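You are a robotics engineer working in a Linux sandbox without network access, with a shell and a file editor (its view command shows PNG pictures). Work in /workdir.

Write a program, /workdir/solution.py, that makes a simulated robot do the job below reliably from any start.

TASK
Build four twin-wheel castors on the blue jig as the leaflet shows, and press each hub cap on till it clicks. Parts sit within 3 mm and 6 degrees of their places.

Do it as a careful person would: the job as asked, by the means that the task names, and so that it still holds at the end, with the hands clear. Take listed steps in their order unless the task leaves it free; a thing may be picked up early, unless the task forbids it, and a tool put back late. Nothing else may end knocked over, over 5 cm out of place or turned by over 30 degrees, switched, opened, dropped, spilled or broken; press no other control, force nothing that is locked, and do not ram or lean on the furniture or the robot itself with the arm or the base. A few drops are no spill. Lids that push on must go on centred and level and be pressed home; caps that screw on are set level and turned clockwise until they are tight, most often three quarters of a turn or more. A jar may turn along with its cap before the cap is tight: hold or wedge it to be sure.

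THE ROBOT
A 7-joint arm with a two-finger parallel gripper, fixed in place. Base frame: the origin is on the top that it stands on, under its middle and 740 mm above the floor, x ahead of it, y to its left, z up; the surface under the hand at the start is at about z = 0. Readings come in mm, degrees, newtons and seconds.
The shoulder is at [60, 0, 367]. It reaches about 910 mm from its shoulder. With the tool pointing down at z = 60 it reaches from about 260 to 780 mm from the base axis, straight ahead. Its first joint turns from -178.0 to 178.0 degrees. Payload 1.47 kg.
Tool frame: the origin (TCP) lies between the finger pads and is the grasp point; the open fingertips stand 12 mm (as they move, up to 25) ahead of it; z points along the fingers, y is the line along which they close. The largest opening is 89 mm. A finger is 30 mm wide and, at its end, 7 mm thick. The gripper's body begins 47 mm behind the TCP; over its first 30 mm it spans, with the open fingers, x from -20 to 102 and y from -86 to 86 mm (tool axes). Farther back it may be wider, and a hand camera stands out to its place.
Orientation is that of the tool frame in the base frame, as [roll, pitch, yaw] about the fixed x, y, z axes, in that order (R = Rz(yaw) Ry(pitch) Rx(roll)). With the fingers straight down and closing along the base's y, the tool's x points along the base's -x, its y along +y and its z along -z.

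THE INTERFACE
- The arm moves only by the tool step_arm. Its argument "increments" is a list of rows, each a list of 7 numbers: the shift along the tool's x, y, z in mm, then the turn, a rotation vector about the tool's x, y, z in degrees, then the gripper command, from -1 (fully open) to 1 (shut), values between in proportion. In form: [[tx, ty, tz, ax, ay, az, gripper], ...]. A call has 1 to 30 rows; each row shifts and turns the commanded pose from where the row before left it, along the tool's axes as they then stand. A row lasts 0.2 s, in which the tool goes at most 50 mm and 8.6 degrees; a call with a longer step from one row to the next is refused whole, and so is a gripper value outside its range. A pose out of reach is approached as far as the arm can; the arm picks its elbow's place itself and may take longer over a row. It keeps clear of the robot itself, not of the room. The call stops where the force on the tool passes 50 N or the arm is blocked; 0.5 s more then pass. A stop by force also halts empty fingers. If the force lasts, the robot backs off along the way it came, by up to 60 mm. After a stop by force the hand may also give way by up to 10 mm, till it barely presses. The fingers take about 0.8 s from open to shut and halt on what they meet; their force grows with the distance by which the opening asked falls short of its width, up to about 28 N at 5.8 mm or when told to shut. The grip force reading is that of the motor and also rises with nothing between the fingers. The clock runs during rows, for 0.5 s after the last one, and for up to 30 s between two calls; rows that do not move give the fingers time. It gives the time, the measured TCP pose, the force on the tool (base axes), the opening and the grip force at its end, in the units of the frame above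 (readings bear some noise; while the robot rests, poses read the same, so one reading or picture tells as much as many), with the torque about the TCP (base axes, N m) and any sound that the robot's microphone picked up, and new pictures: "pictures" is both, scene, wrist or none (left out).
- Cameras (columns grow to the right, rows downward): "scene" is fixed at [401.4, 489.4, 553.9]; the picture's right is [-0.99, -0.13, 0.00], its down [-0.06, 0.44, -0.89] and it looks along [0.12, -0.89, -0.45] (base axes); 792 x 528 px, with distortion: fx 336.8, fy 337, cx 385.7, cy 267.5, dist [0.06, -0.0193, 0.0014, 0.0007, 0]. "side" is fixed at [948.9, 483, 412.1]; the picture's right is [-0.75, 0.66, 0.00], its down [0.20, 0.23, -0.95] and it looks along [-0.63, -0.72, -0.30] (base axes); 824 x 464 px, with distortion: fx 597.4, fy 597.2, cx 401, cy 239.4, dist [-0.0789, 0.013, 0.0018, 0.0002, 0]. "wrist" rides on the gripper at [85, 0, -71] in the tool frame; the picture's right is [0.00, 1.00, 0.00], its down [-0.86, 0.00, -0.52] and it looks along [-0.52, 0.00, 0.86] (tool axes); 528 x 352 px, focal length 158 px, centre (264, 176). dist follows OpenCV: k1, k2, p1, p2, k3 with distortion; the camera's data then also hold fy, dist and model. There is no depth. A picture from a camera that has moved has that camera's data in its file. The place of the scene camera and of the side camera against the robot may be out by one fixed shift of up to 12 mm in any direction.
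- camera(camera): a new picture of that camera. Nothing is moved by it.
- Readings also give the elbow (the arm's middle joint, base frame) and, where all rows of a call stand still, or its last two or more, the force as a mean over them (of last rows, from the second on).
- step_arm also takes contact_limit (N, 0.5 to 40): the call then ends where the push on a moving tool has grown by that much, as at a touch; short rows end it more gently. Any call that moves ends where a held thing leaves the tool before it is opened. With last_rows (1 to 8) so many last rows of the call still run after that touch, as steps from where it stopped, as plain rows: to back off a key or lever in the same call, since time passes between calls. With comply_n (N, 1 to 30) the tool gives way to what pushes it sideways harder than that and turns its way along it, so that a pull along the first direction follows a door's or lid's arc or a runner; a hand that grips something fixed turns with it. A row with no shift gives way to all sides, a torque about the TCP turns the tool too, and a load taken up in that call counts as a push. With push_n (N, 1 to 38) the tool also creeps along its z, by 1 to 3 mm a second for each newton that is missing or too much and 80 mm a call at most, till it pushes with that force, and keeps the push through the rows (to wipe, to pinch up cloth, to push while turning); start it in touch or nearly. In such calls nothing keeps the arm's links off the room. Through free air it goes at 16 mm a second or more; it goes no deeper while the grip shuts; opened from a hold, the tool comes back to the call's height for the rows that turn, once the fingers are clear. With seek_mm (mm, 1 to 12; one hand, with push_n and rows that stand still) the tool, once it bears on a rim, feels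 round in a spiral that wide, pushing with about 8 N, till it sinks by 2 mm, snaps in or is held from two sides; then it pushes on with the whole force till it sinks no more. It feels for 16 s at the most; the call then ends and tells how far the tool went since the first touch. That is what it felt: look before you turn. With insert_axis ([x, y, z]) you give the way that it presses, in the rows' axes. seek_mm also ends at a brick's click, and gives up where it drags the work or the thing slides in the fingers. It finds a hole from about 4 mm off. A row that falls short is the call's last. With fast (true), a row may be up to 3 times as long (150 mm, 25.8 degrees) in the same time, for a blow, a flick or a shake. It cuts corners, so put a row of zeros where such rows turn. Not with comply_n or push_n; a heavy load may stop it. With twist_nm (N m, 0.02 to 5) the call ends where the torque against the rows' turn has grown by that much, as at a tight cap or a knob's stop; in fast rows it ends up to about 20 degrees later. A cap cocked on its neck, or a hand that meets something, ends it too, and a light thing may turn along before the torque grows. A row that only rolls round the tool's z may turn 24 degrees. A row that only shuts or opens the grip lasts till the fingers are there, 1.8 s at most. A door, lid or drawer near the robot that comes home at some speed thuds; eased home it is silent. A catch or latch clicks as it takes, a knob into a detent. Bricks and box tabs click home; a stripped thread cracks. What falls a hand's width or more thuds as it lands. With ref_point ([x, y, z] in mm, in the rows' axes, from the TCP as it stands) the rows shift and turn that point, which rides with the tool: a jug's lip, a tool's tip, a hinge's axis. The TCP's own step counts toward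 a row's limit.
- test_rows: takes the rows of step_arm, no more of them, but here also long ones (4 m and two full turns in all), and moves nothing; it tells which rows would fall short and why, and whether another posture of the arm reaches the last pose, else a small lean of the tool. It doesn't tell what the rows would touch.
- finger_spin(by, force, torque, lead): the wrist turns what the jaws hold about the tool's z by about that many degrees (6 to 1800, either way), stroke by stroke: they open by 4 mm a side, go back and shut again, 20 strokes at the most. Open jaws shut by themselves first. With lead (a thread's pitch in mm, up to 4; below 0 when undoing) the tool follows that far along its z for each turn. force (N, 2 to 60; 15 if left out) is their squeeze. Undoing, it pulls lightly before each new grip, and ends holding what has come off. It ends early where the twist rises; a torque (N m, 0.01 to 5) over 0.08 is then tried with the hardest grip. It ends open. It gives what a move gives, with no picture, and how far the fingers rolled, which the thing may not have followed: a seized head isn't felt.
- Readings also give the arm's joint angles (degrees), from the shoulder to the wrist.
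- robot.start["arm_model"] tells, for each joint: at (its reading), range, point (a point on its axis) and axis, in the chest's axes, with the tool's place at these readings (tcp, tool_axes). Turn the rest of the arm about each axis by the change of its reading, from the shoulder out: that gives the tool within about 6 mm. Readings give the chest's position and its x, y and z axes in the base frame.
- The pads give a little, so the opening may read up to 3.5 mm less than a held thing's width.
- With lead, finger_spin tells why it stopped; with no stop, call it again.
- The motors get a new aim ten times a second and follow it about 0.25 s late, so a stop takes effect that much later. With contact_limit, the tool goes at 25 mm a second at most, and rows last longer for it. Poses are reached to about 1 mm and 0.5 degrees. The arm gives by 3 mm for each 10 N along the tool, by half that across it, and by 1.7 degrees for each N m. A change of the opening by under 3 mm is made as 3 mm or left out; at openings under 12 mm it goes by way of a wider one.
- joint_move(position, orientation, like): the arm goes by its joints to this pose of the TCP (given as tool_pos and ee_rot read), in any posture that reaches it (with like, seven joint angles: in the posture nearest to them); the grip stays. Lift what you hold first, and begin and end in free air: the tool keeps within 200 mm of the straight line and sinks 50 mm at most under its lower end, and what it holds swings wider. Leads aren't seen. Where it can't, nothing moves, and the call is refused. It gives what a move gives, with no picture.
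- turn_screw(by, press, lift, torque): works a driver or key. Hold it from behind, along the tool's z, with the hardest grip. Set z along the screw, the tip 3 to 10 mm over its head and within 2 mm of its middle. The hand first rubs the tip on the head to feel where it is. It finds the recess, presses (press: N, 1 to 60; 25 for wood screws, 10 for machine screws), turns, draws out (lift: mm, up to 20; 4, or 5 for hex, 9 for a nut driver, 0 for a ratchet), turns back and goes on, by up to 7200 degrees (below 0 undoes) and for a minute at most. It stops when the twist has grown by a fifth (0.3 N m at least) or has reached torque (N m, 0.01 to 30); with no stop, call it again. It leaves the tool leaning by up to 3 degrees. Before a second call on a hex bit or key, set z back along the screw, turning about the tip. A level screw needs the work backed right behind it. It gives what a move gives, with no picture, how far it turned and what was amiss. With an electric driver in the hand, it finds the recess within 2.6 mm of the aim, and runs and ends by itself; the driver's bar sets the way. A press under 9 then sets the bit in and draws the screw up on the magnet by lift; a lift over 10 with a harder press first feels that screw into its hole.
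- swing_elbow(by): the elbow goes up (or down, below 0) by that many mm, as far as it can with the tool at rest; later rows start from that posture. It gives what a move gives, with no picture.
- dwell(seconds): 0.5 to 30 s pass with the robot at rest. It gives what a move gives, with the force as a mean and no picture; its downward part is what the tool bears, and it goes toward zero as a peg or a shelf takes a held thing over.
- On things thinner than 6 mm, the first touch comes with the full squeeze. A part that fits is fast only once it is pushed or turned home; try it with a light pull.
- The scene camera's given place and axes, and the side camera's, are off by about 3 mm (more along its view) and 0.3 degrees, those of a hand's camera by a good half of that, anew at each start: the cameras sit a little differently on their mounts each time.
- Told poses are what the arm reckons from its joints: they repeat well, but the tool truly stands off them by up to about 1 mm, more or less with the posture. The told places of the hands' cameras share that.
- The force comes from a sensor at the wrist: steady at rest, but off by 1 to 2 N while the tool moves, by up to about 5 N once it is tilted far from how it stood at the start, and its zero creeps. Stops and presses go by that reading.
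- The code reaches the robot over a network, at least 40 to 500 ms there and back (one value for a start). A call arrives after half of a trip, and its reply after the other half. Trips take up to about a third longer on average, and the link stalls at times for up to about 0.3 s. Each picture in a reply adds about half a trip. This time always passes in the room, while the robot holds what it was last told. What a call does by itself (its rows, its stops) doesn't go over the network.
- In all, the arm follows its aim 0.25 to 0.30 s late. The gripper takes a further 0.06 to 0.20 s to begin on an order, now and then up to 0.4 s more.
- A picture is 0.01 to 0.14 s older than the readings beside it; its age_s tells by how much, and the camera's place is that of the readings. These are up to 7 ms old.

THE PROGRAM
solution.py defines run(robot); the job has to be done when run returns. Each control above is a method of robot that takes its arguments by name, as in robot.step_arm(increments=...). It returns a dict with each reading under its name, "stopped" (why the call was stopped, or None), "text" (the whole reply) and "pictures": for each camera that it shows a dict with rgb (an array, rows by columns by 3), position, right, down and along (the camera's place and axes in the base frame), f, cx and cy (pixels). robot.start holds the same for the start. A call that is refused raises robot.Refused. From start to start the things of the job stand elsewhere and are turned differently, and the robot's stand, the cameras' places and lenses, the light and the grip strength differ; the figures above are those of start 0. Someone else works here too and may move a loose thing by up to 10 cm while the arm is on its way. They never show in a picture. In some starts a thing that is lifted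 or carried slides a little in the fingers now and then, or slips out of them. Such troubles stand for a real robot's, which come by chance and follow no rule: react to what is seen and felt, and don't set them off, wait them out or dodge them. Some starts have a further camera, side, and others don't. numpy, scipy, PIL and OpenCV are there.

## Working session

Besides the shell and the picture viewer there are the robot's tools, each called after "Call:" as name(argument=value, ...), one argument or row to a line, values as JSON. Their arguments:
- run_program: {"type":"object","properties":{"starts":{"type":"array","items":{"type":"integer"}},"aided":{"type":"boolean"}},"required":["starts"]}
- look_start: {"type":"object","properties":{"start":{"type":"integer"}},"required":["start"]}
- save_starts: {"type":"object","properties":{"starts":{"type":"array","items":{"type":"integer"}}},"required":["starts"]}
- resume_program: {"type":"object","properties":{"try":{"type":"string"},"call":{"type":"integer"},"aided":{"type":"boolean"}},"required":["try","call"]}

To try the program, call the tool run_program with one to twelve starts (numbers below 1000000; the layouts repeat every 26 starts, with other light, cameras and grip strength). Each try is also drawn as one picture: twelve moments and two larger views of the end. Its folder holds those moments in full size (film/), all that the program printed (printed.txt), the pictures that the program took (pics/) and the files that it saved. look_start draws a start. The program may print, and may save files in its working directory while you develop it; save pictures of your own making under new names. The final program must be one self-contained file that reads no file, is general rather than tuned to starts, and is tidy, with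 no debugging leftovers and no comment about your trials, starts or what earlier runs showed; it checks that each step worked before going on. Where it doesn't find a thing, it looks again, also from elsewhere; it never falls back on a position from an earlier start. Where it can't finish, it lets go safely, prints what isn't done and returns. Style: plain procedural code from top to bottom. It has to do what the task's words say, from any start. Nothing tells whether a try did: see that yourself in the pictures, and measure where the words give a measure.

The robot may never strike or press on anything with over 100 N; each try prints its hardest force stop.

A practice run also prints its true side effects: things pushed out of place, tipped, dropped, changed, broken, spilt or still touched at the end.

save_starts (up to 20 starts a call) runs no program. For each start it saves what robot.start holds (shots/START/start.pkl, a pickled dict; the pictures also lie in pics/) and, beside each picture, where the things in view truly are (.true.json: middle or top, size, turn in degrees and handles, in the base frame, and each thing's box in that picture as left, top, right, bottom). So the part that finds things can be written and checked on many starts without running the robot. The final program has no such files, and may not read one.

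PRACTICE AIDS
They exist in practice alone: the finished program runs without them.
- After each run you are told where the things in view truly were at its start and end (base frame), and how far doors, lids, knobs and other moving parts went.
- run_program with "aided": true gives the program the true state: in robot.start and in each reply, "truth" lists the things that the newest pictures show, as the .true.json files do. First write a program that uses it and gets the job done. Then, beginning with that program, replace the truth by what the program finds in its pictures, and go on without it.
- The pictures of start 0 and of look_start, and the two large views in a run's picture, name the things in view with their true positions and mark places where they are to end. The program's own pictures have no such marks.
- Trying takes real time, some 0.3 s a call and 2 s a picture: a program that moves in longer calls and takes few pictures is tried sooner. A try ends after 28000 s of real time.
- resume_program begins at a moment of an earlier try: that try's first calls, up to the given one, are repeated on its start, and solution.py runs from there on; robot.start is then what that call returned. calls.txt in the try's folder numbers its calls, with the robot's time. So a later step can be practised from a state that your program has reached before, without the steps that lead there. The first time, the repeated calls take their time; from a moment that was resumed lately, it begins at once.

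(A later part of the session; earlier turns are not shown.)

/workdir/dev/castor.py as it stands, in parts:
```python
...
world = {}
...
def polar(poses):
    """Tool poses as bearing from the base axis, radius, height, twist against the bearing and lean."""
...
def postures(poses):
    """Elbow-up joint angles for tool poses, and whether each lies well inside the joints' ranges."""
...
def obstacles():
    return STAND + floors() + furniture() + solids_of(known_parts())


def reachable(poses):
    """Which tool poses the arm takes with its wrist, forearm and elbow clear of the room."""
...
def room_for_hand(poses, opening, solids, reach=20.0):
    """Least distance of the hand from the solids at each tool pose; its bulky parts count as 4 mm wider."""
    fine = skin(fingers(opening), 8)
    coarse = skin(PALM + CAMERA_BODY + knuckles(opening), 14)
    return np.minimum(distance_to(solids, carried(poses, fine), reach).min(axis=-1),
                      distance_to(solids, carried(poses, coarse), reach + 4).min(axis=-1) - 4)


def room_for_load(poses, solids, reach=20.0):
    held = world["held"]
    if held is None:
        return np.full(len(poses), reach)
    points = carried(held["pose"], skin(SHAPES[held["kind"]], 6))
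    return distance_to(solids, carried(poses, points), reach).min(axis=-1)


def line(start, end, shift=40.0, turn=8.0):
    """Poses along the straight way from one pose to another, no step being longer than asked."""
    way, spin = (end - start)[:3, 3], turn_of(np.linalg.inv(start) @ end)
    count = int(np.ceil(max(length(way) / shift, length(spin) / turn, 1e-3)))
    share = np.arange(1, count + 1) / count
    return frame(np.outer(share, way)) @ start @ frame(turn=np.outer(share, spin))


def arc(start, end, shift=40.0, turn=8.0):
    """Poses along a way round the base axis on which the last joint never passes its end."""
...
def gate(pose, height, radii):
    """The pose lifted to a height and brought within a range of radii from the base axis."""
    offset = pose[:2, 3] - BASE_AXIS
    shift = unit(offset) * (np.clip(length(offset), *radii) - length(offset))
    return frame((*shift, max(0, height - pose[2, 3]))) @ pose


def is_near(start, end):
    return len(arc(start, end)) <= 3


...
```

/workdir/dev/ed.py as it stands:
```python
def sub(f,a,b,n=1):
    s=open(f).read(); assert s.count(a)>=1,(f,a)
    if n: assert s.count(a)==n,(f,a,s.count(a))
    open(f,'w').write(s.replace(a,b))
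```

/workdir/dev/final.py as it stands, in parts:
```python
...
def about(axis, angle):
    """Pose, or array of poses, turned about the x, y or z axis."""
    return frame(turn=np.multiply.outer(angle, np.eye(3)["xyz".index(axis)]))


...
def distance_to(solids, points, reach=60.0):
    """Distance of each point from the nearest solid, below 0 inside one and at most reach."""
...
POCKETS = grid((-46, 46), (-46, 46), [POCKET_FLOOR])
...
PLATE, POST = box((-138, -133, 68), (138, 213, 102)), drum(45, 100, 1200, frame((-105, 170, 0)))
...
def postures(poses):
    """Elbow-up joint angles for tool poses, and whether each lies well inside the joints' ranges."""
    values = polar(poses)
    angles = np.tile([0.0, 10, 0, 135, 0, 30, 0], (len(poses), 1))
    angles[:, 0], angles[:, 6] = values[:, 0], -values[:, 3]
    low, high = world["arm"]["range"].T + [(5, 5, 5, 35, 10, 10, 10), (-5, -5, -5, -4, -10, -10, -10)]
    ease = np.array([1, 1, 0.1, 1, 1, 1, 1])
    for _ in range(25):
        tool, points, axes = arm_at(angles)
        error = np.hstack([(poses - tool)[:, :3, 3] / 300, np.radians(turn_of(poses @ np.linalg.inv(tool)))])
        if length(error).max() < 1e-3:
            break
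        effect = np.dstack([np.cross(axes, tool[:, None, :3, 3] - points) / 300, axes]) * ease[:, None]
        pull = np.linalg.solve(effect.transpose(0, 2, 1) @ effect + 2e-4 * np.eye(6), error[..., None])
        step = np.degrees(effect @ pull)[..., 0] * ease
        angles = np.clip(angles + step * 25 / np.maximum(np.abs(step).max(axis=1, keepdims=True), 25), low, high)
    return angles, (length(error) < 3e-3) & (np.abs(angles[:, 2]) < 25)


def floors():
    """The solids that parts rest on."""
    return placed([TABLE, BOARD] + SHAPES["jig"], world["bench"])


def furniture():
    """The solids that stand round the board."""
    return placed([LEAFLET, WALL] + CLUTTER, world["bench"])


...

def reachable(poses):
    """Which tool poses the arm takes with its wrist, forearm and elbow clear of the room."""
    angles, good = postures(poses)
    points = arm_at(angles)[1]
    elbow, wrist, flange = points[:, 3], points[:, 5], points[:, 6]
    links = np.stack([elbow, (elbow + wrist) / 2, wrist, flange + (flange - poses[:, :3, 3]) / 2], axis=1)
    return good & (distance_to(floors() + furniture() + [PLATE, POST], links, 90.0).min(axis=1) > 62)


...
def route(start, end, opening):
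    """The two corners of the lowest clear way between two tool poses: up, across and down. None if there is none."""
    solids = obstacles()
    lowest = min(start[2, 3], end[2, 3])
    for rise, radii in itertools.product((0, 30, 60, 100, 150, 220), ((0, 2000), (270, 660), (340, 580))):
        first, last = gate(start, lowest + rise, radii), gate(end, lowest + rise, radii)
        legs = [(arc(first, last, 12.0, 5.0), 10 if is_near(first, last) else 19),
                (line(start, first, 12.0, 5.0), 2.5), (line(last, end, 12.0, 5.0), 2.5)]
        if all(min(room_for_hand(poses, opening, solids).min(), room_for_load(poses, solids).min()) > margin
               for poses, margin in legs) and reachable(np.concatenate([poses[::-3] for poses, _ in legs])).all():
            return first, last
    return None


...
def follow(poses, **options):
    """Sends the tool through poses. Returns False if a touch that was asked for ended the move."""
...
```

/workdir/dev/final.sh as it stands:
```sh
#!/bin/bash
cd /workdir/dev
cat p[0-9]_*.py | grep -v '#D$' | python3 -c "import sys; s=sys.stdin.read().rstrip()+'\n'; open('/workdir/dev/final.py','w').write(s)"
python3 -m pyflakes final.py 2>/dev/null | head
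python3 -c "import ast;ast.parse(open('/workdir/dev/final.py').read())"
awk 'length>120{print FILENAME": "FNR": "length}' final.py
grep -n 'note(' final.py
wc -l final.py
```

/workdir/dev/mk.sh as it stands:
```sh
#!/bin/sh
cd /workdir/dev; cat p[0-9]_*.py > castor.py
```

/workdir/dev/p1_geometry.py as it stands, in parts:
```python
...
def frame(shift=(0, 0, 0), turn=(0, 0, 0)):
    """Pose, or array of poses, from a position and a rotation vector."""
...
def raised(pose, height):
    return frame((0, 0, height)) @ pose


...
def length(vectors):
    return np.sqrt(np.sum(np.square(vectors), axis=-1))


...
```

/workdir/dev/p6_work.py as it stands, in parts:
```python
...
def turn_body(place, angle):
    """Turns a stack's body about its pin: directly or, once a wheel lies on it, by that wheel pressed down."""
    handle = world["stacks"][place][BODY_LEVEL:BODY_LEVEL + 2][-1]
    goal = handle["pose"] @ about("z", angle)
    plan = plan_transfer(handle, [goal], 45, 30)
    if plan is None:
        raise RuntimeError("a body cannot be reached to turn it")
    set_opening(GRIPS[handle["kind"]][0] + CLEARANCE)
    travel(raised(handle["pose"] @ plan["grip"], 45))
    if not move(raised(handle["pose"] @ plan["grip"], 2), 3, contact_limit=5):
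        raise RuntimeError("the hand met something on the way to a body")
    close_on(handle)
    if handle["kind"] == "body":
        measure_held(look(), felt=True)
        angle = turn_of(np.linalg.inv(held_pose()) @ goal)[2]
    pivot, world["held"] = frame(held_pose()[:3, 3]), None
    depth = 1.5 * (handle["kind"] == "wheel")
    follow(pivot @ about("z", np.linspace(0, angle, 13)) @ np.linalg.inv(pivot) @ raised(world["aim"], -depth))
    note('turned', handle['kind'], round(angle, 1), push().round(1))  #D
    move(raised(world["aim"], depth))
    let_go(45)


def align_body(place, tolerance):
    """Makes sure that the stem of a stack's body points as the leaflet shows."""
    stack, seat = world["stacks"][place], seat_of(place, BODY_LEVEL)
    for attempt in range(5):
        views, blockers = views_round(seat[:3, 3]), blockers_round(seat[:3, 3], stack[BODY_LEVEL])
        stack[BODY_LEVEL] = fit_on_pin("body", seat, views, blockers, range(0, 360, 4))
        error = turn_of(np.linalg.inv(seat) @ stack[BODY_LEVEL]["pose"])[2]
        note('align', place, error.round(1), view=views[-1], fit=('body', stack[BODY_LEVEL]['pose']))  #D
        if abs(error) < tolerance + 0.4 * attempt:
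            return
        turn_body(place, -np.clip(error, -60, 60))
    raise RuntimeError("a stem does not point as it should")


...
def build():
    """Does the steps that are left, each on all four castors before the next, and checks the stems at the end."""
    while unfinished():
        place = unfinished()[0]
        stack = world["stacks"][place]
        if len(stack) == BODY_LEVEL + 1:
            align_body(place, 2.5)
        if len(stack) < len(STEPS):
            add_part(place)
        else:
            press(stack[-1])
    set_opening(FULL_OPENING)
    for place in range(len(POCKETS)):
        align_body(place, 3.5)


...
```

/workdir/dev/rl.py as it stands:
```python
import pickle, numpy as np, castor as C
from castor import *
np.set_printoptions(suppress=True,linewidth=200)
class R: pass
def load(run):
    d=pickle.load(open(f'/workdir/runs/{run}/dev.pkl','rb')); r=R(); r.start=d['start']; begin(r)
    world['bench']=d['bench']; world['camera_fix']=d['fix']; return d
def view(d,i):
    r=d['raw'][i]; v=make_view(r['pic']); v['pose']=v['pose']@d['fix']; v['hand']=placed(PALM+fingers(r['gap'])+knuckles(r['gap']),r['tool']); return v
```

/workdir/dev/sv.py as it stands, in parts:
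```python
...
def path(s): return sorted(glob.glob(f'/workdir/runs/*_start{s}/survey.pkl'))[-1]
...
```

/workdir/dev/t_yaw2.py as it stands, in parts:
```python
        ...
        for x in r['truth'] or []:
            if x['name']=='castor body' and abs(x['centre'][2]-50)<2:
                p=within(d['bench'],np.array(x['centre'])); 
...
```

```bash
cd /workdir/runs; sed -n '/v106 align 3/,/v115/p' 026_start35/log.txt | cut -c1-200; grep -E "^ ?(10[0-9][0-9]|99[0-9])\.[0-9] " 026_start35/replies.txt | cut -c1-200 | head -70; python3 - <<'EOF'
import pickle
d=pickle.load(open('/workdir/runs/026_start35/dev.pkl','rb')); print(d['start']['arm_model']['range'])
EOF
```

```text
 985.9 v106 align 3 0.3 | true-est [-0.0, 0.5, 0.4]
 985.9 v106 PLAN 3 wheel [202.  82.   9.] cost 37.9 [-0.  0. 20.] [ 3. -1. 20.] 30
 993.6 v107 track wheel 0.78 [-0.3  0.5 -0. ] [-0.  0. -0.] | true-est [1.1, 0.1, 0.3]
1001.0 v107 grip wheel 50.0 27.8 [0.1 0.  0.1]
1009.0 v108 held wheel [0.72 0.73] [-0.5 -0.4  0. ] [ 0.6 -0.5 -0.5] [ 0.  -0.5 -0. ] [-0.  -0.9 -0. ]  | true-est [1.6, 0.3, -0.4]
1016.5 v108 thread wheel [ 0.3 -0.5  1.6] [0.  0.3 0.5] False 
1019.5 v109 check 3 -> 4 [  0. -26. -39.  33. 110.] [-0.3 -0.1] -0.0 | true-est [0.6, 0.7, -0.3]
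1019.5 v109 PLAN 0 cap [ 310. -454.    9.] cost 28.0 [1. 0. 0.] [ 0. -0. -0.] -60
1027.7 v110 track cap 0.63 [ 0.6 -1.7 -0. ] [-0. -0.  0.]
1034.7 v110 grip cap 24.0 28.0 [-0.3 -0.1 -0.1]
1040.4 v111 held cap [0.45 0.45] [-1.  -0.2  0. ] [-1.  -0.2  0. ] [-0.   0.4  0. ] [-0.   0.4  0. ] 
1046.9 v111 feel [ 0.1 -0.7  0.5] [0.3 0.5 0.7]
1049.7 v112 held cap [0.45 0.45] [-0.2 -0.2  0. ] [-0.2 -0.2  0. ] [-0.   0.4 -0. ] [-0.   0.4 -0. ] 
1055.3 v112 thread cap [ 0.2 -0.3  1.4] [ 0.3 -0.6  1.8] True 
1058.3 v113 check 4 -> 5 [  0. -27. -25.  24.  88.] [0.1 0.7] -0.0
1066.1 v113 touch [0.1 0.1 0.5] [-0.3  0.5  0.3] lean 0
1069.7 v113 press [ 0.4 -0.7 -0.9] [-0.9  1.  -5.5] [-1.7  2.7 14.5] snap
1071.8 v113 PLAN 1 cap [365. 173.   9.] cost 38.6 [ 0. -0. 10.] [-4.  1. 10.] 30
1080.0 v114 track cap 0.61 [ 0.7  0.3 -0. ] [ 0. -0. -0.]
1086.9 v114 grip cap 24.0 28.2 [0.  0.3 0.4]
1088.8 v114 TROUBLE RuntimeError('no clear way') 
1102.7 v114 down [-0.4  0.4  0.3]
1130.6 v117 check 4 -> 4 [  0. -28.  17. 127. 268.] [-0.3  0.2] -0.0 | true-est [0.6, -0.0, -0.3]
1153.6 v120 check 4 -> 4 [   0.  -78. -105.   57.  235.] [-0.2  0.1] 0.0 | true-est [0.7, -0.1, -0.2]
1175.0 v123 check 4 -> 4 [  0. -79. -99. 101. 278.] [-0.4 -0.1] -0.0 | true-est [0.3, -0.7, -0.3]
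1226.4 v135 STOCK lacking [0, 0, 0, 0] fix [ 1.2 -1.8  0.2]
1226.4 v135 PLAN 1 cap [402. 235.   9.] cost 38.6 [-5.  1. 10.] [-4.  1. 10.] 30
1243.4 v136 track cap 0.49 [ 1.   0.7 -0. ] [ 0. -0. -0.]
1250.4 v136 grip cap 23.2 28.0 [-0.3  0.1  0.5]
1259.8 v137 held cap [0.29 0.29] [-0.4 -0.   0. ] [-0.4 -0.   0. ] [-0.   0.3 -0. ] [-0.   0.3 -0. ] 
1266.3 v137 feel [-0.  -0.3  0.3] [-0.4 -0.3  0. ]
1269.0 v138 held cap [0.22 0.22] [ 0.  -0.1  0. ] [ 0.  -0.1  0. ] [-0.   0.4  0. ] [-0.   0.4  0. ] 
1274.8 v138 thread cap [ 1.  -0.6  1.3] [-0.5  0.2  1.3] True 
1278.0 v139 check 4 -> 5 [  0. -37. -35.  16.  73.] [-0.3  0.8] -0.0
1285.6 v139 touch [0.1 0.2 1. ] [0.4 0.1 1.1] lean 20
1289.2 v139 press [ 0.5 -0.3 -0.5] [-1.3  0.4 -5. ] [-0.2  0.3 13.1] snap
1291.3 v139 PLAN 2 cap [ 400. -486.    9.] cost 28.0 [-5. -0.  0.] [ 3. -0. -0.] -60
1300.9 v140 track cap 0.59 [ 0.5 -0.4 -0. ] [-0. -0. -0.]
1307.8 v140 grip cap 24.0 27.6 [-0.1 -0.3  0.3]
1316.5 v141 held cap [0.36 0.36] [-1.8 -0.2  0. ] [-1.8 -0.2  0. ] [ 0.   0.1 -0. ] [ 0.   0.1 -0. ] 
1323.0 v141 feel [ 0.5 -0.4  0.2] [-0.3  0.3  0.2]
1325.7 v142 held cap [0.37 0.37] [ 0.3 -0.1  0. ] [ 0.3 -0.1  0. ] [-0.   0.4 -0. ] [-0.   0.4 -0. ] 
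1332.5 v142 thread cap [ 1.2 -0.7  1.4] [ 0.2 -1.1  1.7] True 
1335.7 v143 check 4 -> 5 [  0. -30. -29.  -1.  61.] [0.5 0. ] -0.0
1343.2 v143 touch [-0.  -0.2  0.5] [-0.4  0.2  0.5] lean 0
1349.5 v143 press [ 0.5 -0.6 -1.2] [ -2.6   1.4 -10. ] [-2.4  1.1 21.1] snap
1351.6 v143 PLAN 3 cap [338. 348.  -0.] cost 28.0 [-6. -0.  0.] [ 3. -0. -0.] 45
1360.9 v144 track cap 0.64 [ 0.9  2.6 -0. ] [ 0. -0. -0.]
1368.7 v144 grip cap 24.0 27.6 [-0.2  0.5  0.1]
1378.3 v145 held cap [0.34 0.34] [-0.5 -0.4  0. ] [-0.5 -0.4  0. ] [-0.   0.4  0. ] [-0.   0.4  0. ] 
1385.9 v145 feel [ 0.6 -0.5  0.2] [ 0.1 -0.1  0.3]
1388.7 v146 held cap [0.39 0.39] [ 0.1 -0.3  0. ] [ 0.1 -0.3  0. ] [0.  0.4 0. ] [0.  0.4 0. ] 
1394.6 v146 thread cap [1.1 0.2 1.1] [ 0.6 -0.4  1.6] True 
1397.8 v147 check 4 -> 5 [  0. -30. -27.  17.  76.] [0.4 0.2] -0.0
1405.8 v147 touch [0.2 0.3 0.6] [-0.3  0.   0.8] lean 0
1409.4 v147 press [ 0.4 -0.3 -0.8] [-0.8  0.7 -5.4] [-2.   1.1 13.5] snap
1431.6 v150 align 0 0.0 | true-est [0.3, -0.9, 0.4]
1457.7 v153 align 1 0.6 | true-est [0.2, -1.1, 0.4]
1481.9 v156 align 2 -7.5 | true-est [0.1, -0.4, 0.4]
1496.4 v156 grip wheel 50.0 27.7 [ 0.3 -0.6  0.1]
1499.7 v156 turned wheel 7.5 [-0.4 -0.1  3.4]
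1525.2 v159 align 2 -3.1 | true-est [0.5, 0.1, 0.4]
1550.5 v162 align 3 -1.0 | true-est [0.6, 0.4, 0.4]
1569.1 v162 grip wheel 49.6 27.7 [-0.1  0.1  0.1]
Traceback (most recent call last):
  File "/workdir/dev/devrun.py", line 53, in go
    try: (main or C.run)(W())
         ~~~~~~~~~~~~~~~^^^^^
  File "solution.py", line 7, in main
    C.turn_body(place,a); C.align_body(place,2.0)
    ~~~~~~~~~~~^^^^^^^^^
  File "/workdir/dev/castor.py", line 1427, in turn_body
    follow(pivot @ about("z", np.linspace(0, angle, 13)) @ np.linalg.inv(pivot) @ raised(world["aim"], -depth))
    ~~~~~~^^^^^^^^^^^^^^^^^^^^^^^^^^^^^^^^^^^^^^^^^^^^^^^^^^^^^^^^^^^^^^^^^^^^^^^^^^^^^^^^^^^^^^^^^^^^^^^^^^^^^
  File "/workdir/dev/castor.py", line 407, in follow
    raise RuntimeError(f"the arm stopped early ({stopped or 'short of its aim'})")
RuntimeError: the arm stopped early (stopped in row 8: the force on the tool passed its limit at 50 N (the readings are from after the stop); the commanded pose is now the measured one)

 990.6 joint pos [273.8, 21.1, 96.6] F [-0.9, -0.1, 0.2] J [2.1, -6.9, 4.0, 172.4, 1.6, 23.4, -64.5] off [-3. -0.  4.] stop None {}
 992.7 joint pos [208.6, 86.0, 82.0] F [-0.3, 0.0, 0.1] J [21.8, -1.7, 8.4, 170.7, 0.6, 31.1, -0.5] off [-8. -0.  8.] stop None {}
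 993.6 rows 1 {} pos [209.8, 87.1, 82.1] F [-0.8, 0.1, 0.1] gap 64.0 J [21.8, -1.5, 8.4, 170.5, 0.7, 31.1, -0.6] stop None {}
 994.8 rows 1 {} pos [209.8, 87.0, 82.1] F [-0.7, 0.1, 0.1] gap 64.0 J [21.8, -1.5, 8.4, 170.5, 0.7, 31.1, -0.6] stop None {}
 996.9 rows 4 {'contact_limit': 8} pos [198.7, 81.0, 48.0] F [-0.8, 0.2, 0.1] gap 64.0 J [21.8, 8.8, 6.8, 171.2, -4.1, 20.1, 2.7] stop None {}
 999.0 rows 7 {'contact_limit': 4} pos [199.0, 80.8, 38.2] F [-1.3, 0.4, 0.3] gap 64.0 J [22.5, 12.5, 5.4, 170.5, -6.0, 17.3, 3.9] stop None {}
1001.0 rows 2 {} pos [199.0, 81.0, 38.2] F [-0.7, 0.1, 0.2] gap 50.0 J [23.2, 12.4, 5.0, 170.6, -6.5, 17.1, 4.8] stop None {'mean force': [-0.92, 0.16, 0.31]}
1002.8 rows 5 {} pos [209.3, 87.1, 81.6] F [-0.8, 0.2, -0.1] gap 50.0 J [21.9, -1.5, 8.6, 170.6, 0.3, 30.9, 0.2] stop None {}
1003.9 rows 2 {} pos [208.9, 86.6, 142.4] F [-0.6, 0.3, -0.3] gap 50.0 J [23.1, -20.2, 8.4, 170.5, 3.7, 49.5, -2.3] stop None {}
1005.2 joint pos [279.1, 11.0, 141.9] F [-1.1, 0.6, -0.7] J [6.6, -9.8, -3.6, 161.5, -1.3, 48.4, -0.4] off [ 3. -0. -4.] stop None {}
1007.3 joint pos [322.3, -81.8, 141.4] F [-1.0, 0.3, -0.3] J [-10.4, 0.2, -6.5, 150.5, -0.7, 49.5, -1.8] off [ 7.  0. -6.] stop None {}
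1009.0 rows 1 {} pos [322.6, -83.4, 122.8] F [-0.9, 0.3, -0.4] gap 50.0 J [-10.4, 3.6, -6.5, 150.9, -0.8, 45.5, -1.5] stop None {}
1010.2 rows 1 {} pos [322.1, -84.4, 122.8] F [-0.5, 0.1, -0.6] gap 50.0 J [-10.6, 3.3, -6.7, 151.2, -0.4, 45.1, -2.3] stop None {}
1011.1 rows 1 {} pos [321.0, -83.4, 122.6] F [-0.7, 0.2, -0.4] gap 50.0 J [-10.6, 3.2, -6.7, 151.4, -0.4, 45.1, -2.2] stop None {}
1015.2 rows 17 {'contact_limit': 5} pos [322.4, -83.2, 98.1] F [-0.6, 0.2, -0.1] gap 50.0 J [-16.2, 8.2, -1.0, 151.2, -0.7, 40.3, -1.9] stop None {}
1016.5 rows 3 {'contact_limit': 5} pos [321.9, -83.5, 89.3] F [-0.7, 0.5, 0.1] gap 50.0 J [-16.2, 10.0, -1.1, 151.1, -0.7, 38.6, -1.9] stop None {}
1017.8 rows 2 {} pos [322.0, -83.2, 89.3] F [-0.7, 0.4, 0.0] gap 64.4 J [-16.0, 9.7, -1.1, 151.6, -1.0, 37.9, -1.5] stop None {'mean force': [-0.72, 0.32, 0.03]}
1019.5 rows 5 {} pos [321.6, -84.0, 135.0] F [-0.6, 0.2, -0.2] gap 64.4 J [-16.0, 0.5, -1.3, 151.6, -1.1, 47.0, -1.6] stop None {}
1021.8 rows 2 {} pos [321.6, -84.0, 134.7] F [-0.7, 0.1, 0.0] gap 38.4 J [-16.0, 0.7, -1.3, 151.5, -1.1, 47.1, -1.6] stop None {'mean force': [-0.73, 0.18, -0.05]}
1023.0 rows 2 {} pos [384.6, -103.8, 134.4] F [-1.2, 0.3, 0.2] gap 38.4 J [-15.9, 10.9, -1.4, 137.8, -0.7, 50.8, -2.0] stop None {}
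1024.4 joint pos [383.1, -223.7, 113.9] F [-1.1, 0.4, 0.3] J [-33.6, 16.8, -0.8, 134.1, -0.5, 41.0, -1.6] off [ 1.  0. -1.] stop None {}
1025.6 joint pos [356.8, -341.6, 96.3] F [-0.7, 0.0, 0.3] J [-49.9, 24.3, 0.9, 127.1, -1.0, 34.2, -0.9] off [-1.  0.  1.] stop None {}
1026.8 joint pos [309.9, -453.8, 82.6] F [-1.0, 0.3, 0.3] J [-59.8, 32.7, -1.4, 116.8, 1.2, 30.8, -1.7] off [ 1.  0. -1.] stop None {}
1027.7 rows 1 {} pos [309.9, -453.6, 82.7] F [-0.6, 0.2, 0.2] gap 38.4 J [-60.1, 32.5, -1.1, 117.4, 1.3, 29.9, -2.4] stop None {}
1028.9 rows 1 {} pos [310.9, -455.0, 82.4] F [-1.1, 0.2, 0.3] gap 38.4 J [-60.0, 32.7, -1.1, 117.0, 1.3, 30.0, -2.4] stop None {}
1031.0 rows 4 {'contact_limit': 8} pos [311.1, -455.4, 45.9] F [-1.2, 0.3, 0.1] gap 38.4 J [-60.0, 38.0, -1.1, 115.8, 1.6, 25.9, -2.6] stop None {}
1033.2 rows 7 {'contact_limit': 4} pos [311.2, -455.1, 35.9] F [-1.0, 0.2, 0.0] gap 38.4 J [-59.8, 39.6, -1.2, 115.2, 1.7, 25.2, -2.4] stop None {}
1034.7 rows 2 {} pos [311.2, -455.1, 36.1] F [-0.9, 0.1, 0.1] gap 24.0 J [-59.8, 39.6, -1.2, 115.2, 1.7, 25.2, -2.4] stop None {'mean force': [-1.04, 0.08, 0.12]}
1036.4 rows 5 {} pos [310.4, -455.1, 81.9] F [-1.0, 0.0, -0.1] gap 24.0 J [-59.5, 32.8, -1.7, 116.8, 1.7, 30.4, -2.4] stop None {}
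1037.9 joint pos [307.5, -347.1, 97.3] F [-1.1, 0.1, 0.1] J [-53.7, 18.6, -0.7, 138.1, -0.1, 23.2, -0.6] off [ 1. -0. -1.] stop None {}
1039.1 joint pos [300.2, -241.1, 120.5] F [-0.9, -0.2, 0.1] J [-48.0, 2.7, 2.8, 155.8, -0.3, 21.5, -0.1] off [-3. -0.  3.] stop None {}
1040.4 rows 3 {} pos [234.7, -175.2, 118.8] F [-1.1, 0.1, 0.0] gap 24.0 J [-46.9, -12.7, 2.3, 173.8, 1.6, 18.9, -1.3] stop None {}
1041.6 rows 1 {} pos [234.5, -175.6, 120.1] F [-0.8, 0.1, 0.2] gap 24.0 J [-47.0, -13.0, 2.3, 173.5, 1.4, 19.8, -1.2] stop None {}
1042.5 rows 1 {} pos [233.4, -174.7, 119.9] F [-0.9, -0.1, -0.1] gap 24.0 J [-47.0, -13.2, 2.3, 173.7, 1.4, 19.9, -1.3] stop None {}
1043.4 rows 1 {} pos [227.7, -181.3, 119.9] F [-0.9, 0.4, 0.2] gap 24.0 J [-48.1, -13.0, 1.2, 173.5, 0.7, 19.9, -2.8] stop None {}
1044.5 rows 2 {'contact_limit': 4} pos [227.5, -181.0, 114.4] F [-1.1, 0.5, 0.2] gap 24.0 J [-48.1, -11.2, 1.1, 173.6, 0.5, 18.0, -3.2] stop None {}
1046.9 rows 12 {'contact_limit': 3} pos [228.4, -181.5, 108.4] F [-0.6, 0.4, 0.6] gap 24.0 J [-48.1, -9.0, 1.1, 173.3, 0.4, 16.1, -3.0] stop stopped in row 9: the force on the tool changed by as much 
1047.8 rows 1 {} pos [227.8, -181.1, 116.4] F [-1.1, 0.6, 0.0] gap 24.0 J [-48.0, -11.8, 1.0, 173.5, 0.5, 18.7, -3.1] stop None {}
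1048.8 rows 1 {} pos [233.2, -174.6, 120.9] F [-1.0, 0.0, 0.1] gap 24.0 J [-46.9, -13.4, 2.1, 173.7, 1.3, 20.2, -1.1] stop None {}
1049.7 rows 1 {} pos [233.2, -174.9, 120.9] F [-0.7, 0.0, 0.0] gap 24.0 J [-46.9, -13.4, 2.1, 173.6, 1.3, 20.2, -1.2] stop None {}
1050.8 rows 1 {} pos [233.2, -174.9, 120.9] F [-0.7, 0.2, 0.1] gap 24.0 J [-46.9, -13.4, 2.1, 173.6, 1.3, 20.2, -1.2] stop None {}
1051.7 rows 1 {} pos [233.2, -174.9, 120.9] F [-0.9, 0.1, 0.0] gap 24.0 J [-46.9, -13.4, 2.1, 173.6, 1.3, 20.2, -1.2] stop None {}
1055.3 rows 15 {'contact_limit': 5} pos [233.8, -175.4, 103.3] F [-0.6, -0.5, 1.8] gap 24.0 J [-47.0, -7.4, 2.1, 173.4, 0.9, 14.3, -1.0] stop stopped in row 15: the force on the tool changed by as muc
1056.6 rows 2 {} pos [234.1, -174.4, 103.3] F [-1.1, 0.2, 0.2] gap 37.6 J [-46.9, -7.4, 2.2, 173.5, 1.0, 14.3, -0.8] stop None {'mean force': [-0.95, 0.06, 0.54]}
1058.3 rows 5 {} pos [233.8, -174.0, 148.2] F [-0.7, -0.4, -0.1] gap 37.6 J [-46.4, -21.7, 1.8, 172.9, 1.1, 29.6, -0.8] stop None {}
1060.4 rows 2 {} pos [233.9, -174.1, 148.0] F [-0.7, -0.2, -0.1] gap 0.0 J [-46.4, -21.6, 1.8, 172.9, 1.1, 29.6, -0.9] stop None {'mean force': [-0.79, -0.1, -0.04]}
1061.3 rows 1 {} pos [234.4, -175.3, 130.1] F [-0.8, 0.3, 0.4] gap 0.0 J [-46.4, -16.2, 1.7, 173.4, 1.1, 23.2, -0.9] stop None {}
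1062.2 rows 1 {} pos [234.2, -175.1, 130.4] F [-0.9, -0.1, 0.1] gap 0.0 J [-46.4, -16.7, 1.7, 173.9, 1.2, 22.6, -0.5] stop None {}
1066.1 rows 18 {'contact_limit': 4} pos [234.5, -174.9, 111.3] F [-1.2, 0.4, 0.4] gap 0.0 J [-46.4, -10.3, 1.7, 173.9, 1.0, 16.2, -0.4] stop stopped in row 16: the force on the tool changed by as much
1067.0 rows 1 {} pos [234.8, -175.2, 111.1] F [-2.2, 1.0, 5.5] gap 0.0 J [-46.5, -10.1, 1.7, 173.8, 1.0, 16.1, -0.4] stop None {}
1067.9 rows 1 {} pos [235.3, -175.9, 111.1] F [-2.6, 1.7, 8.8] gap 0.0 J [-46.5, -10.0, 1.7, 173.7, 1.0, 16.1, -0.4] stop None {}
1068.8 rows 1 {} pos [234.9, -175.8, 110.8] F [-2.3, 1.6, 11.3] gap 0.0 J [-46.5, -10.0, 1.7, 173.9, 0.9, 15.8, -0.4] stop None {}
1069.7 rows 1 {} pos [234.8, -175.7, 109.9] F [-2.6, 2.6, 14.6] gap 0.0 J [-46.5, -9.6, 1.6, 173.7, 1.0, 15.8, -0.5] stop None {'heard': 'snap'}
1071.8 rows 7 {} pos [234.3, -175.5, 155.6] F [-0.8, 0.2, -0.1] gap 0.0 J [-46.1, -24.0, 1.2, 172.9, 0.8, 31.2, -0.8] stop None {}
1073.7 rows 2 {} pos [234.3, -175.5, 155.4] F [-0.9, 0.4, -0.3] gap 38.0 J [-46.1, -23.9, 1.2, 172.9, 0.8, 31.2, -0.8] stop None {'mean force': [-0.83, 0.27, -0.25]}
1074.7 rows 1 {} pos [250.8, -191.6, 154.6] F [-0.9, 0.4, -0.4] gap 38.0 J [-46.1, -17.9, 1.2, 168.4, 0.6, 29.8, -0.6] stop None {}
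1076.1 joint pos [340.6, -91.3, 129.5] F [-0.9, 0.1, 0.7] J [-19.0, -5.0, 1.1, 161.3, 0.2, 27.4, -0.4] off [-1.  0.  1.] stop None {}
1077.6 joint pos [379.6, 38.7, 105.9] F [-1.4, 0.1, 0.1] J [5.7, 5.9, 1.2, 153.4, -0.5, 27.7, 0.1] off [-1.  0.  1.] stop None {}
1079.1 joint pos [365.1, 173.3, 83.9] F [-1.1, 0.3, -0.2] J [29.7, 15.4, 0.0, 144.7, -0.4, 29.8, 0.0] off [0. 0. 0.] stop None {}
1080.0 rows 1 {} pos [364.4, 172.2, 84.2] F [-0.7, 0.0, -0.1] gap 38.0 J [29.2, 15.4, 0.2, 144.4, 0.1, 30.5, -0.7] stop None {}
1081.2 rows 1 {} pos [365.1, 173.0, 84.2] F [-0.8, 0.4, -0.2] gap 38.0 J [29.3, 15.6, 0.2, 144.1, 0.1, 30.7, -0.6] stop None {}
1083.3 rows 4 {'contact_limit': 8} pos [359.7, 170.0, 48.3] F [-1.2, 0.2, 0.0] gap 38.0 J [29.5, 21.7, 0.1, 144.9, -0.5, 23.3, 0.0] stop None {}
1085.4 rows 7 {'contact_limit': 4} pos [359.2, 169.4, 38.7] F [-0.8, 0.1, 0.2] gap 38.0 J [29.4, 23.6, 0.1, 144.6, -0.6, 21.7, 0.1] stop None {}
1086.9 rows 2 {} pos [359.4, 169.5, 38.9] F [-0.7, 0.3, 0.3] gap 24.0 J [29.4, 23.6, 0.1, 144.6, -0.6, 21.7, 0.1] stop None {'mean force': [-0.79, 0.12, 0.29]}
1088.8 rows 6 {} pos [364.6, 172.1, 84.4] F [-0.7, 0.6, -0.1] gap 24.0 J [29.2, 15.2, 0.3, 144.8, -0.5, 29.8, 0.0] stop None {}
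1092.6 rows 14 {'contact_limit': 20} pos [364.9, 172.8, 149.5] F [-0.7, 0.1, -0.5] gap 24.0 J [28.9, 3.8, 0.7, 144.4, -0.3, 41.7, -0.1] stop None {}
1093.5 rows 1 {'contact_limit': 20} pos [364.7, 172.4, 149.5] F [-0.8, 0.1, -0.4] gap 24.0 J [28.9, 3.7, 0.7, 144.5, -0.3, 41.6, -0.1] stop None {'mean force': [-0.69, 0.11, -0.33]}
1094.7 joint pos [355.8, 258.7, 107.3] F [-0.8, 0.4, 0.1] J [39.2, 16.8, 1.7, 135.9, 0.0, 37.3, 2.7] off [-2.  0.  2.] stop None {}
1096.0 joint pos [333.4, 345.3, 69.5] F [-1.0, 0.3, 0.1] J [50.1, 28.7, 1.1, 125.1, 1.0, 35.9, 5.1] off [-1.  0.  1.] stop None {}
1097.1 rows 1 {} pos [333.4, 345.1, 69.7] F [-0.5, -0.5, -0.5] gap 24.0 J [50.4, 28.7, 0.9, 125.1, 0.6, 36.1, 5.7] stop None {}
[[-175.0, 175.0], [-116.0, 118.0], [-175.0, 175.0], [-3.0, 181.0], [-175.0, 175.0], [-95.0, 178.0], [-175.0, 175.0]]
```

View /workdir/runs/026_start35/film.png

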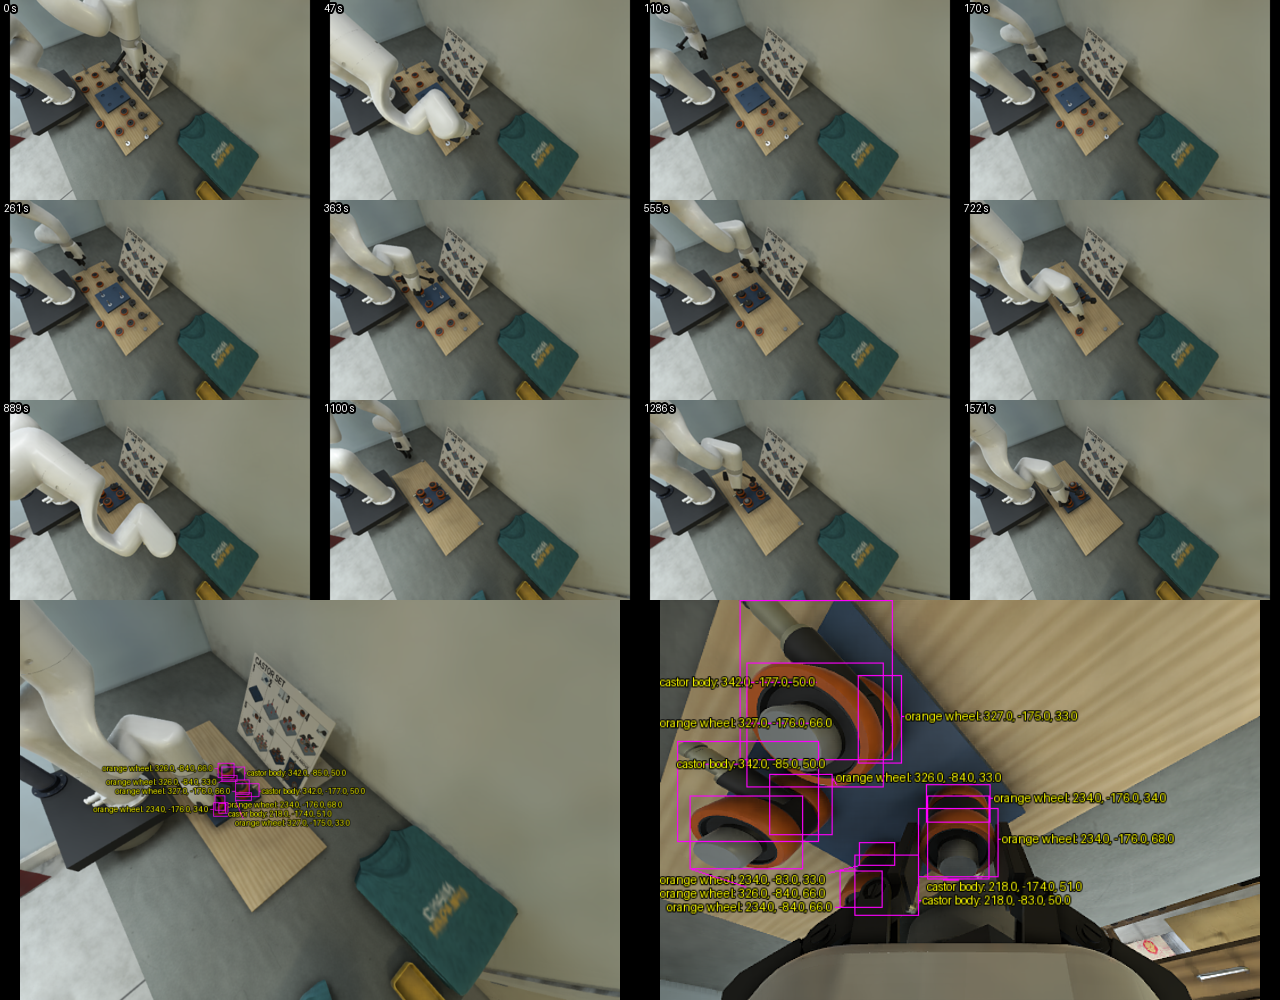

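```bash
cd /workdir/dev; cat > t_r.py <<'EOF'
from rl import *
d=load('026_start35')
for i in range(66,116):
    for x in d['raw'][i]['truth'] or []:
        if x['name']=='castor body' and length(np.subtract(x['centre'],(342,-177,50)))<8: print(i,x['yaw'],x['centre'],end=' | ')
print()
e=[e for e in d['log'] if e[0]==114][0]
parts=e[3]; world['loose']=[p for p in parts if length(p['pose'][:3,3]-e[2][1][:3,3])>3]; world['stacks']=[[] for _ in range(4)]
tool=d['raw'][114]['tool']; cap=e[2][1]
start=tool.copy(); 
pick=raised(tool@frame((0,0,36)),-10)
world['held']={'kind':'cap','pose':np.linalg.inv(pick)@cap}
end=d['raw'][137]['tool']; print(polar(start).round(),polar(end).round())
solids=obstacles(); lowest=min(start[2,3],end[2,3]); opening=24
for rise, radii in itertools.product((0, 30, 60, 100, 150, 220), ((0, 2000), (270, 660), (340, 580))):
    first, last = gate(start, lowest + rise, radii), gate(end, lowest + rise, radii)
    legs = [(arc(first, last, 12.0, 5.0), 10 if is_near(first, last) else 19),(line(start, first, 12.0, 5.0), 2.5), (line(last, end, 12.0, 5.0), 2.5)]
    print(rise,radii,[(room_for_hand(p,opening,solids).min().round(1),room_for_load(p,solids).min().round(1),reachable(p).mean().round(2)) for p,m in legs])
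print(postures(end[None]))
EOF
python3 t_r.py | sed 's/np.float64//g'
```

```text
66 -92.0 [342.0, -176.0, 50.0] | 67 -92.0 [342.0, -176.0, 50.0] | 68 -92.0 [342.0, -176.0, 50.0] | 69 -92.0 [342.0, -176.0, 50.0] | 70 -92.0 [342.0, -176.0, 50.0] | 71 -92.0 [342.0, -176.0, 50.0] | 72 -92.0 [341.0, -176.0, 50.0] | 73 -92.0 [341.0, -176.0, 50.0] | 74 -92.0 [341.0, -176.0, 50.0] | 75 -92.0 [341.0, -176.0, 50.0] | 76 -92.0 [341.0, -176.0, 50.0] | 77 -92.0 [341.0, -176.0, 50.0] | 78 -92.0 [341.0, -176.0, 50.0] | 79 -92.0 [341.0, -176.0, 50.0] | 80 -92.0 [341.0, -176.0, 50.0] | 81 -92.0 [341.0, -176.0, 50.0] | 82 -92.0 [341.0, -176.0, 50.0] | 83 -92.0 [341.0, -176.0, 50.0] | 84 -92.0 [341.0, -176.0, 50.0] | 85 -92.0 [341.0, -176.0, 50.0] | 86 -92.0 [341.0, -176.0, 50.0] | 87 -92.0 [341.0, -176.0, 50.0] | 88 -92.0 [341.0, -176.0, 50.0] | 89 -92.0 [341.0, -176.0, 50.0] | 90 -92.0 [341.0, -176.0, 50.0] | 91 -92.0 [341.0, -176.0, 50.0] | 92 -92.0 [341.0, -176.0, 50.0] | 93 -92.0 [341.0, -176.0, 50.0] | 94 -92.0 [341.0, -176.0, 50.0] | 95 -92.0 [341.0, -176.0, 50.0] | 96 -92.0 [341.0, -176.0, 50.0] | 97 -92.0 [341.0, -176.0, 50.0] | 98 -92.0 [341.0, -176.0, 50.0] | 99 -92.0 [341.0, -176.0, 50.0] | 100 -92.0 [341.0, -176.0, 50.0] | 101 -92.0 [341.0, -176.0, 50.0] | 102 -92.0 [341.0, -176.0, 50.0] | 103 -92.0 [341.0, -176.0, 50.0] | 104 -92.0 [341.0, -176.0, 50.0] | 105 -92.0 [341.0, -176.0, 50.0] | 106 -92.0 [341.0, -176.0, 50.0] | 107 -92.0 [341.0, -176.0, 50.0] | 108 -92.0 [341.0, -176.0, 50.0] | 109 -97.0 [342.0, -178.0, 50.0] | 110 -97.0 [342.0, -178.0, 50.0] | 111 -97.0 [342.0, -178.0, 50.0] | 112 -97.0 [342.0, -178.0, 50.0] | 113 -97.0 [342.0, -178.0, 50.0] | 114 -97.0 [342.0, -178.0, 50.0] | 115 -97.0 [342.0, -178.0, 50.0] | 
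[ 29. 350.  84.   1.   0.  10.] [-25. 187. 123.  -4.   1.  10.]
0 (0, 2000) [((13.0), (10.1), (1.0)), ((20.0), (20.0), (1.0)), ((18.3), (12.4), (1.0))]
0 (270, 660) [((9.2), (5.6), (1.0)), ((20.0), (20.0), (1.0)), ((18.3), (12.3), (1.0))]
0 (340, 580) [((7.4), (20.0), (1.0)), ((20.0), (20.0), (1.0)), ((18.3), (12.3), (1.0))]
30 (0, 2000) [((15.7), (11.8), (1.0)), ((20.0), (20.0), (1.0)), ((18.3), (12.4), (1.0))]
30 (270, 660) [((15.4), (10.8), (1.0)), ((20.0), (20.0), (1.0)), ((18.3), (12.3), (1.0))]
30 (340, 580) [((16.4), (20.0), (1.0)), ((20.0), (20.0), (1.0)), ((18.3), (12.3), (1.0))]
60 (0, 2000) [((20.0), (20.0), (1.0)), ((20.0), (20.0), (1.0)), ((18.3), (12.4), (1.0))]
60 (270, 660) [((20.0), (20.0), (1.0)), ((20.0), (20.0), (1.0)), ((18.3), (12.4), (1.0))]
60 (340, 580) [((20.0), (20.0), (1.0)), ((20.0), (20.0), (1.0)), ((18.3), (12.4), (1.0))]
100 (0, 2000) [((20.0), (20.0), (1.0)), ((20.0), (20.0), (1.0)), ((18.3), (12.4), (1.0))]
100 (270, 660) [((20.0), (20.0), (1.0)), ((20.0), (20.0), (1.0)), ((18.3), (12.4), (1.0))]
100 (340, 580) [((20.0), (20.0), (1.0)), ((20.0), (20.0), (1.0)), ((18.3), (12.4), (1.0))]
150 (0, 2000) [((20.0), (20.0), (0.92)), ((20.0), (20.0), (1.0)), ((18.3), (12.4), (0.7))]
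150 (270, 660) [((20.0), (20.0), (1.0)), ((20.0), (20.0), (1.0)), ((18.3), (12.4), (1.0))]
150 (340, 580) [((20.0), (20.0), (1.0)), ((20.0), (20.0), (1.0)), ((18.3), (12.4), (1.0))]
220 (0, 2000) [((20.0), (20.0), (0.92)), ((20.0), (20.0), (1.0)), ((18.3), (12.4), (0.44))]
220 (270, 660) [((20.0), (20.0), (1.0)), ((20.0), (20.0), (1.0)), ((18.3), (12.4), (1.0))]
220 (340, 580) [((20.0), (20.0), (1.0)), ((20.0), (20.0), (1.0)), ((18.3), (12.4), (1.0))]
(array([[-25.97208026, -21.23739346,  -0.00003715, 176.8799797 ,   1.18854231,  34.34356575,   2.89825043]]), array([ True]))
```

```bash
cd /workdir/dev; cat > /tmp/e.py <<'EOF'
import sys; sys.path.insert(0,'/workdir/dev')
from ed import sub
sub('p2_motion.py','''    """Elbow-up joint angles for tool poses, and whether each lies well inside the joints' ranges."""''',
'''    """Elbow-up joint angles well inside the joints' ranges for tool poses, and by about how far each falls short."""''')
sub('p2_motion.py','''    return angles, (length(error) < 3e-3) & (np.abs(angles[:, 2]) < 25)
''','''    return angles, 300 * length(error) + np.maximum(np.abs(angles[:, 2]) - 24, 0)
''')
sub('p2_motion.py','''def reachable(poses):
    """Which tool poses the arm takes with its wrist, forearm and elbow clear of the room."""
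    angles, good = postures(poses)
''','''def reachable(poses, slack=1.0):
    """Which tool poses the arm takes with its wrist, forearm and elbow clear of the room."""
    angles, shortfall = postures(poses)
''')
sub('p2_motion.py','''    return good & (distance_to(floors() + furniture() + [PLATE, POST], links, 90.0).min(axis=1) > 62)
''','''    room = distance_to(floors() + furniture() + [PLATE, POST], links, 90.0).min(axis=1)
    return (shortfall < slack) & (room > 63 - slack)
''')
sub('p2_motion.py','''        if all(min(room_for_hand(poses, opening, solids).min(), room_for_load(poses, solids).min()) > margin
               for poses, margin in legs) and reachable(np.concatenate([poses[::-3] for poses, _ in legs])).all():
''','''        if all(min(room_for_hand(poses, opening, solids).min(), room_for_load(poses, solids).min()) > margin
               for poses, margin in legs) and reachable(np.concatenate([poses[::-3] for poses, _ in legs]), 4).all():
''')
sub('p6_work.py','''    depth = 1.5 * (handle["kind"] == "wheel")
    follow(pivot @ about("z", np.linspace(0, angle, 13)) @ np.linalg.inv(pivot) @ raised(world["aim"], -depth))
''','''    depth, turns = 2 * (handle["kind"] == "wheel"), about("z", np.linspace(0, angle, 13))
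    follow(pivot @ turns @ np.linalg.inv(pivot) @ raised(world["aim"], -depth), contact_limit=15)
''')
sub('p6_work.py','''    """Makes sure that the stem of a stack's body points as the leaflet shows."""''','''    """Makes sure that the stem of a stack's body points as the leaflet shows. Tells whether it had to be turned."""''')
sub('p6_work.py','''tolerance + 0.4 * attempt:
            return
''','''tolerance + 0.4 * attempt:
            return attempt > 0
''')
sub('p6_work.py','''    for place in range(len(POCKETS)):
        align_body(place, 3.5)
''','''    for tolerance in (3.5, 4, 4.5):
        if not any([align_body(place, tolerance) for place in range(len(POCKETS))]):
            break
''')
EOF
python3 /tmp/e.py; ./mk.sh; ./final.sh; awk 'length>120{print FNR": "$0}' final.py
```

```text
final.py: 694: 122
final.py: 892: 128
final.py: 899: 128
final.py: 900: 123
final.py: 922: 121
final.py: 1011: 125
final.py: 1161: 128
final.py: 1313: 122
final.py: 1316: 122
final.py: 1354: 125
final.py: 1384: 122
final.py: 1457: 128
1556 final.py
694:                 effect = np.hstack([effect_of_nudge(bench, points, lever), -effect_of_nudge(view["pose"], points, lever)])
892:     return (light[:, 0] - light[:, 2])[in_picture(view, pixels) & ~hidden_by(view["hand"] + STAND, view["pose"][:3, 3], points)]
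899:     board = carried(world["bench"], grid(np.arange(-130, 131, 20), np.outer((-1, 1), range(100, 361, 20)).ravel(), [BOARD_TOP]))
900:     core = carried(pose, np.vstack([radius * circle(radius, 2) + (0, 0, z) for radius, z in grid((3, 6, 8.5), (3, 6, 9))]))
922:             fits.append(((total[0] - (0.1 if kind == "cap" and len(kinds) == 1 else 0.25) * count) * belief, kind, pose))
1011:     height, pitch, offset, depth = grid(heights, range(-150, 151, 10), (0, -4, 4, -8, 8, -11, 11), np.arange(2, 8.1, 0.75)).T
1161:         goals = [goal for goal in goals if length((goal - part["pose"])[:3, 3]) > 60 or goal[:3, 2] @ part["pose"][:3, 2] < 0.8]
1313:             world["rest_force"], rest_torque = np.array(world["reply"]["force"]), np.array(world["reply"]["wrist_torque"])
1316:             torque = 1000 * (world["reply"]["wrist_torque"] - rest_torque) - np.cross(head - world["tool"][:3, 3], push())
1354:     poses = poses @ frame(np.column_stack([np.sign(pitch) * (FINGER_HALF_WIDTH - 1.5), 0 * pitch, 0 * pitch - tip_depth(0)]))
1384:         parts.append(fit_on_pin(STEPS[level], seat_of(place, level), views, around + solids_of(parts), range(-40, 41, 4)))
1457:         plan = next(filter(None, (plan_transfer(part, [seat], rise, 30) for part in parts if tilt_of(part["pose"]) < 25)), None)
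```

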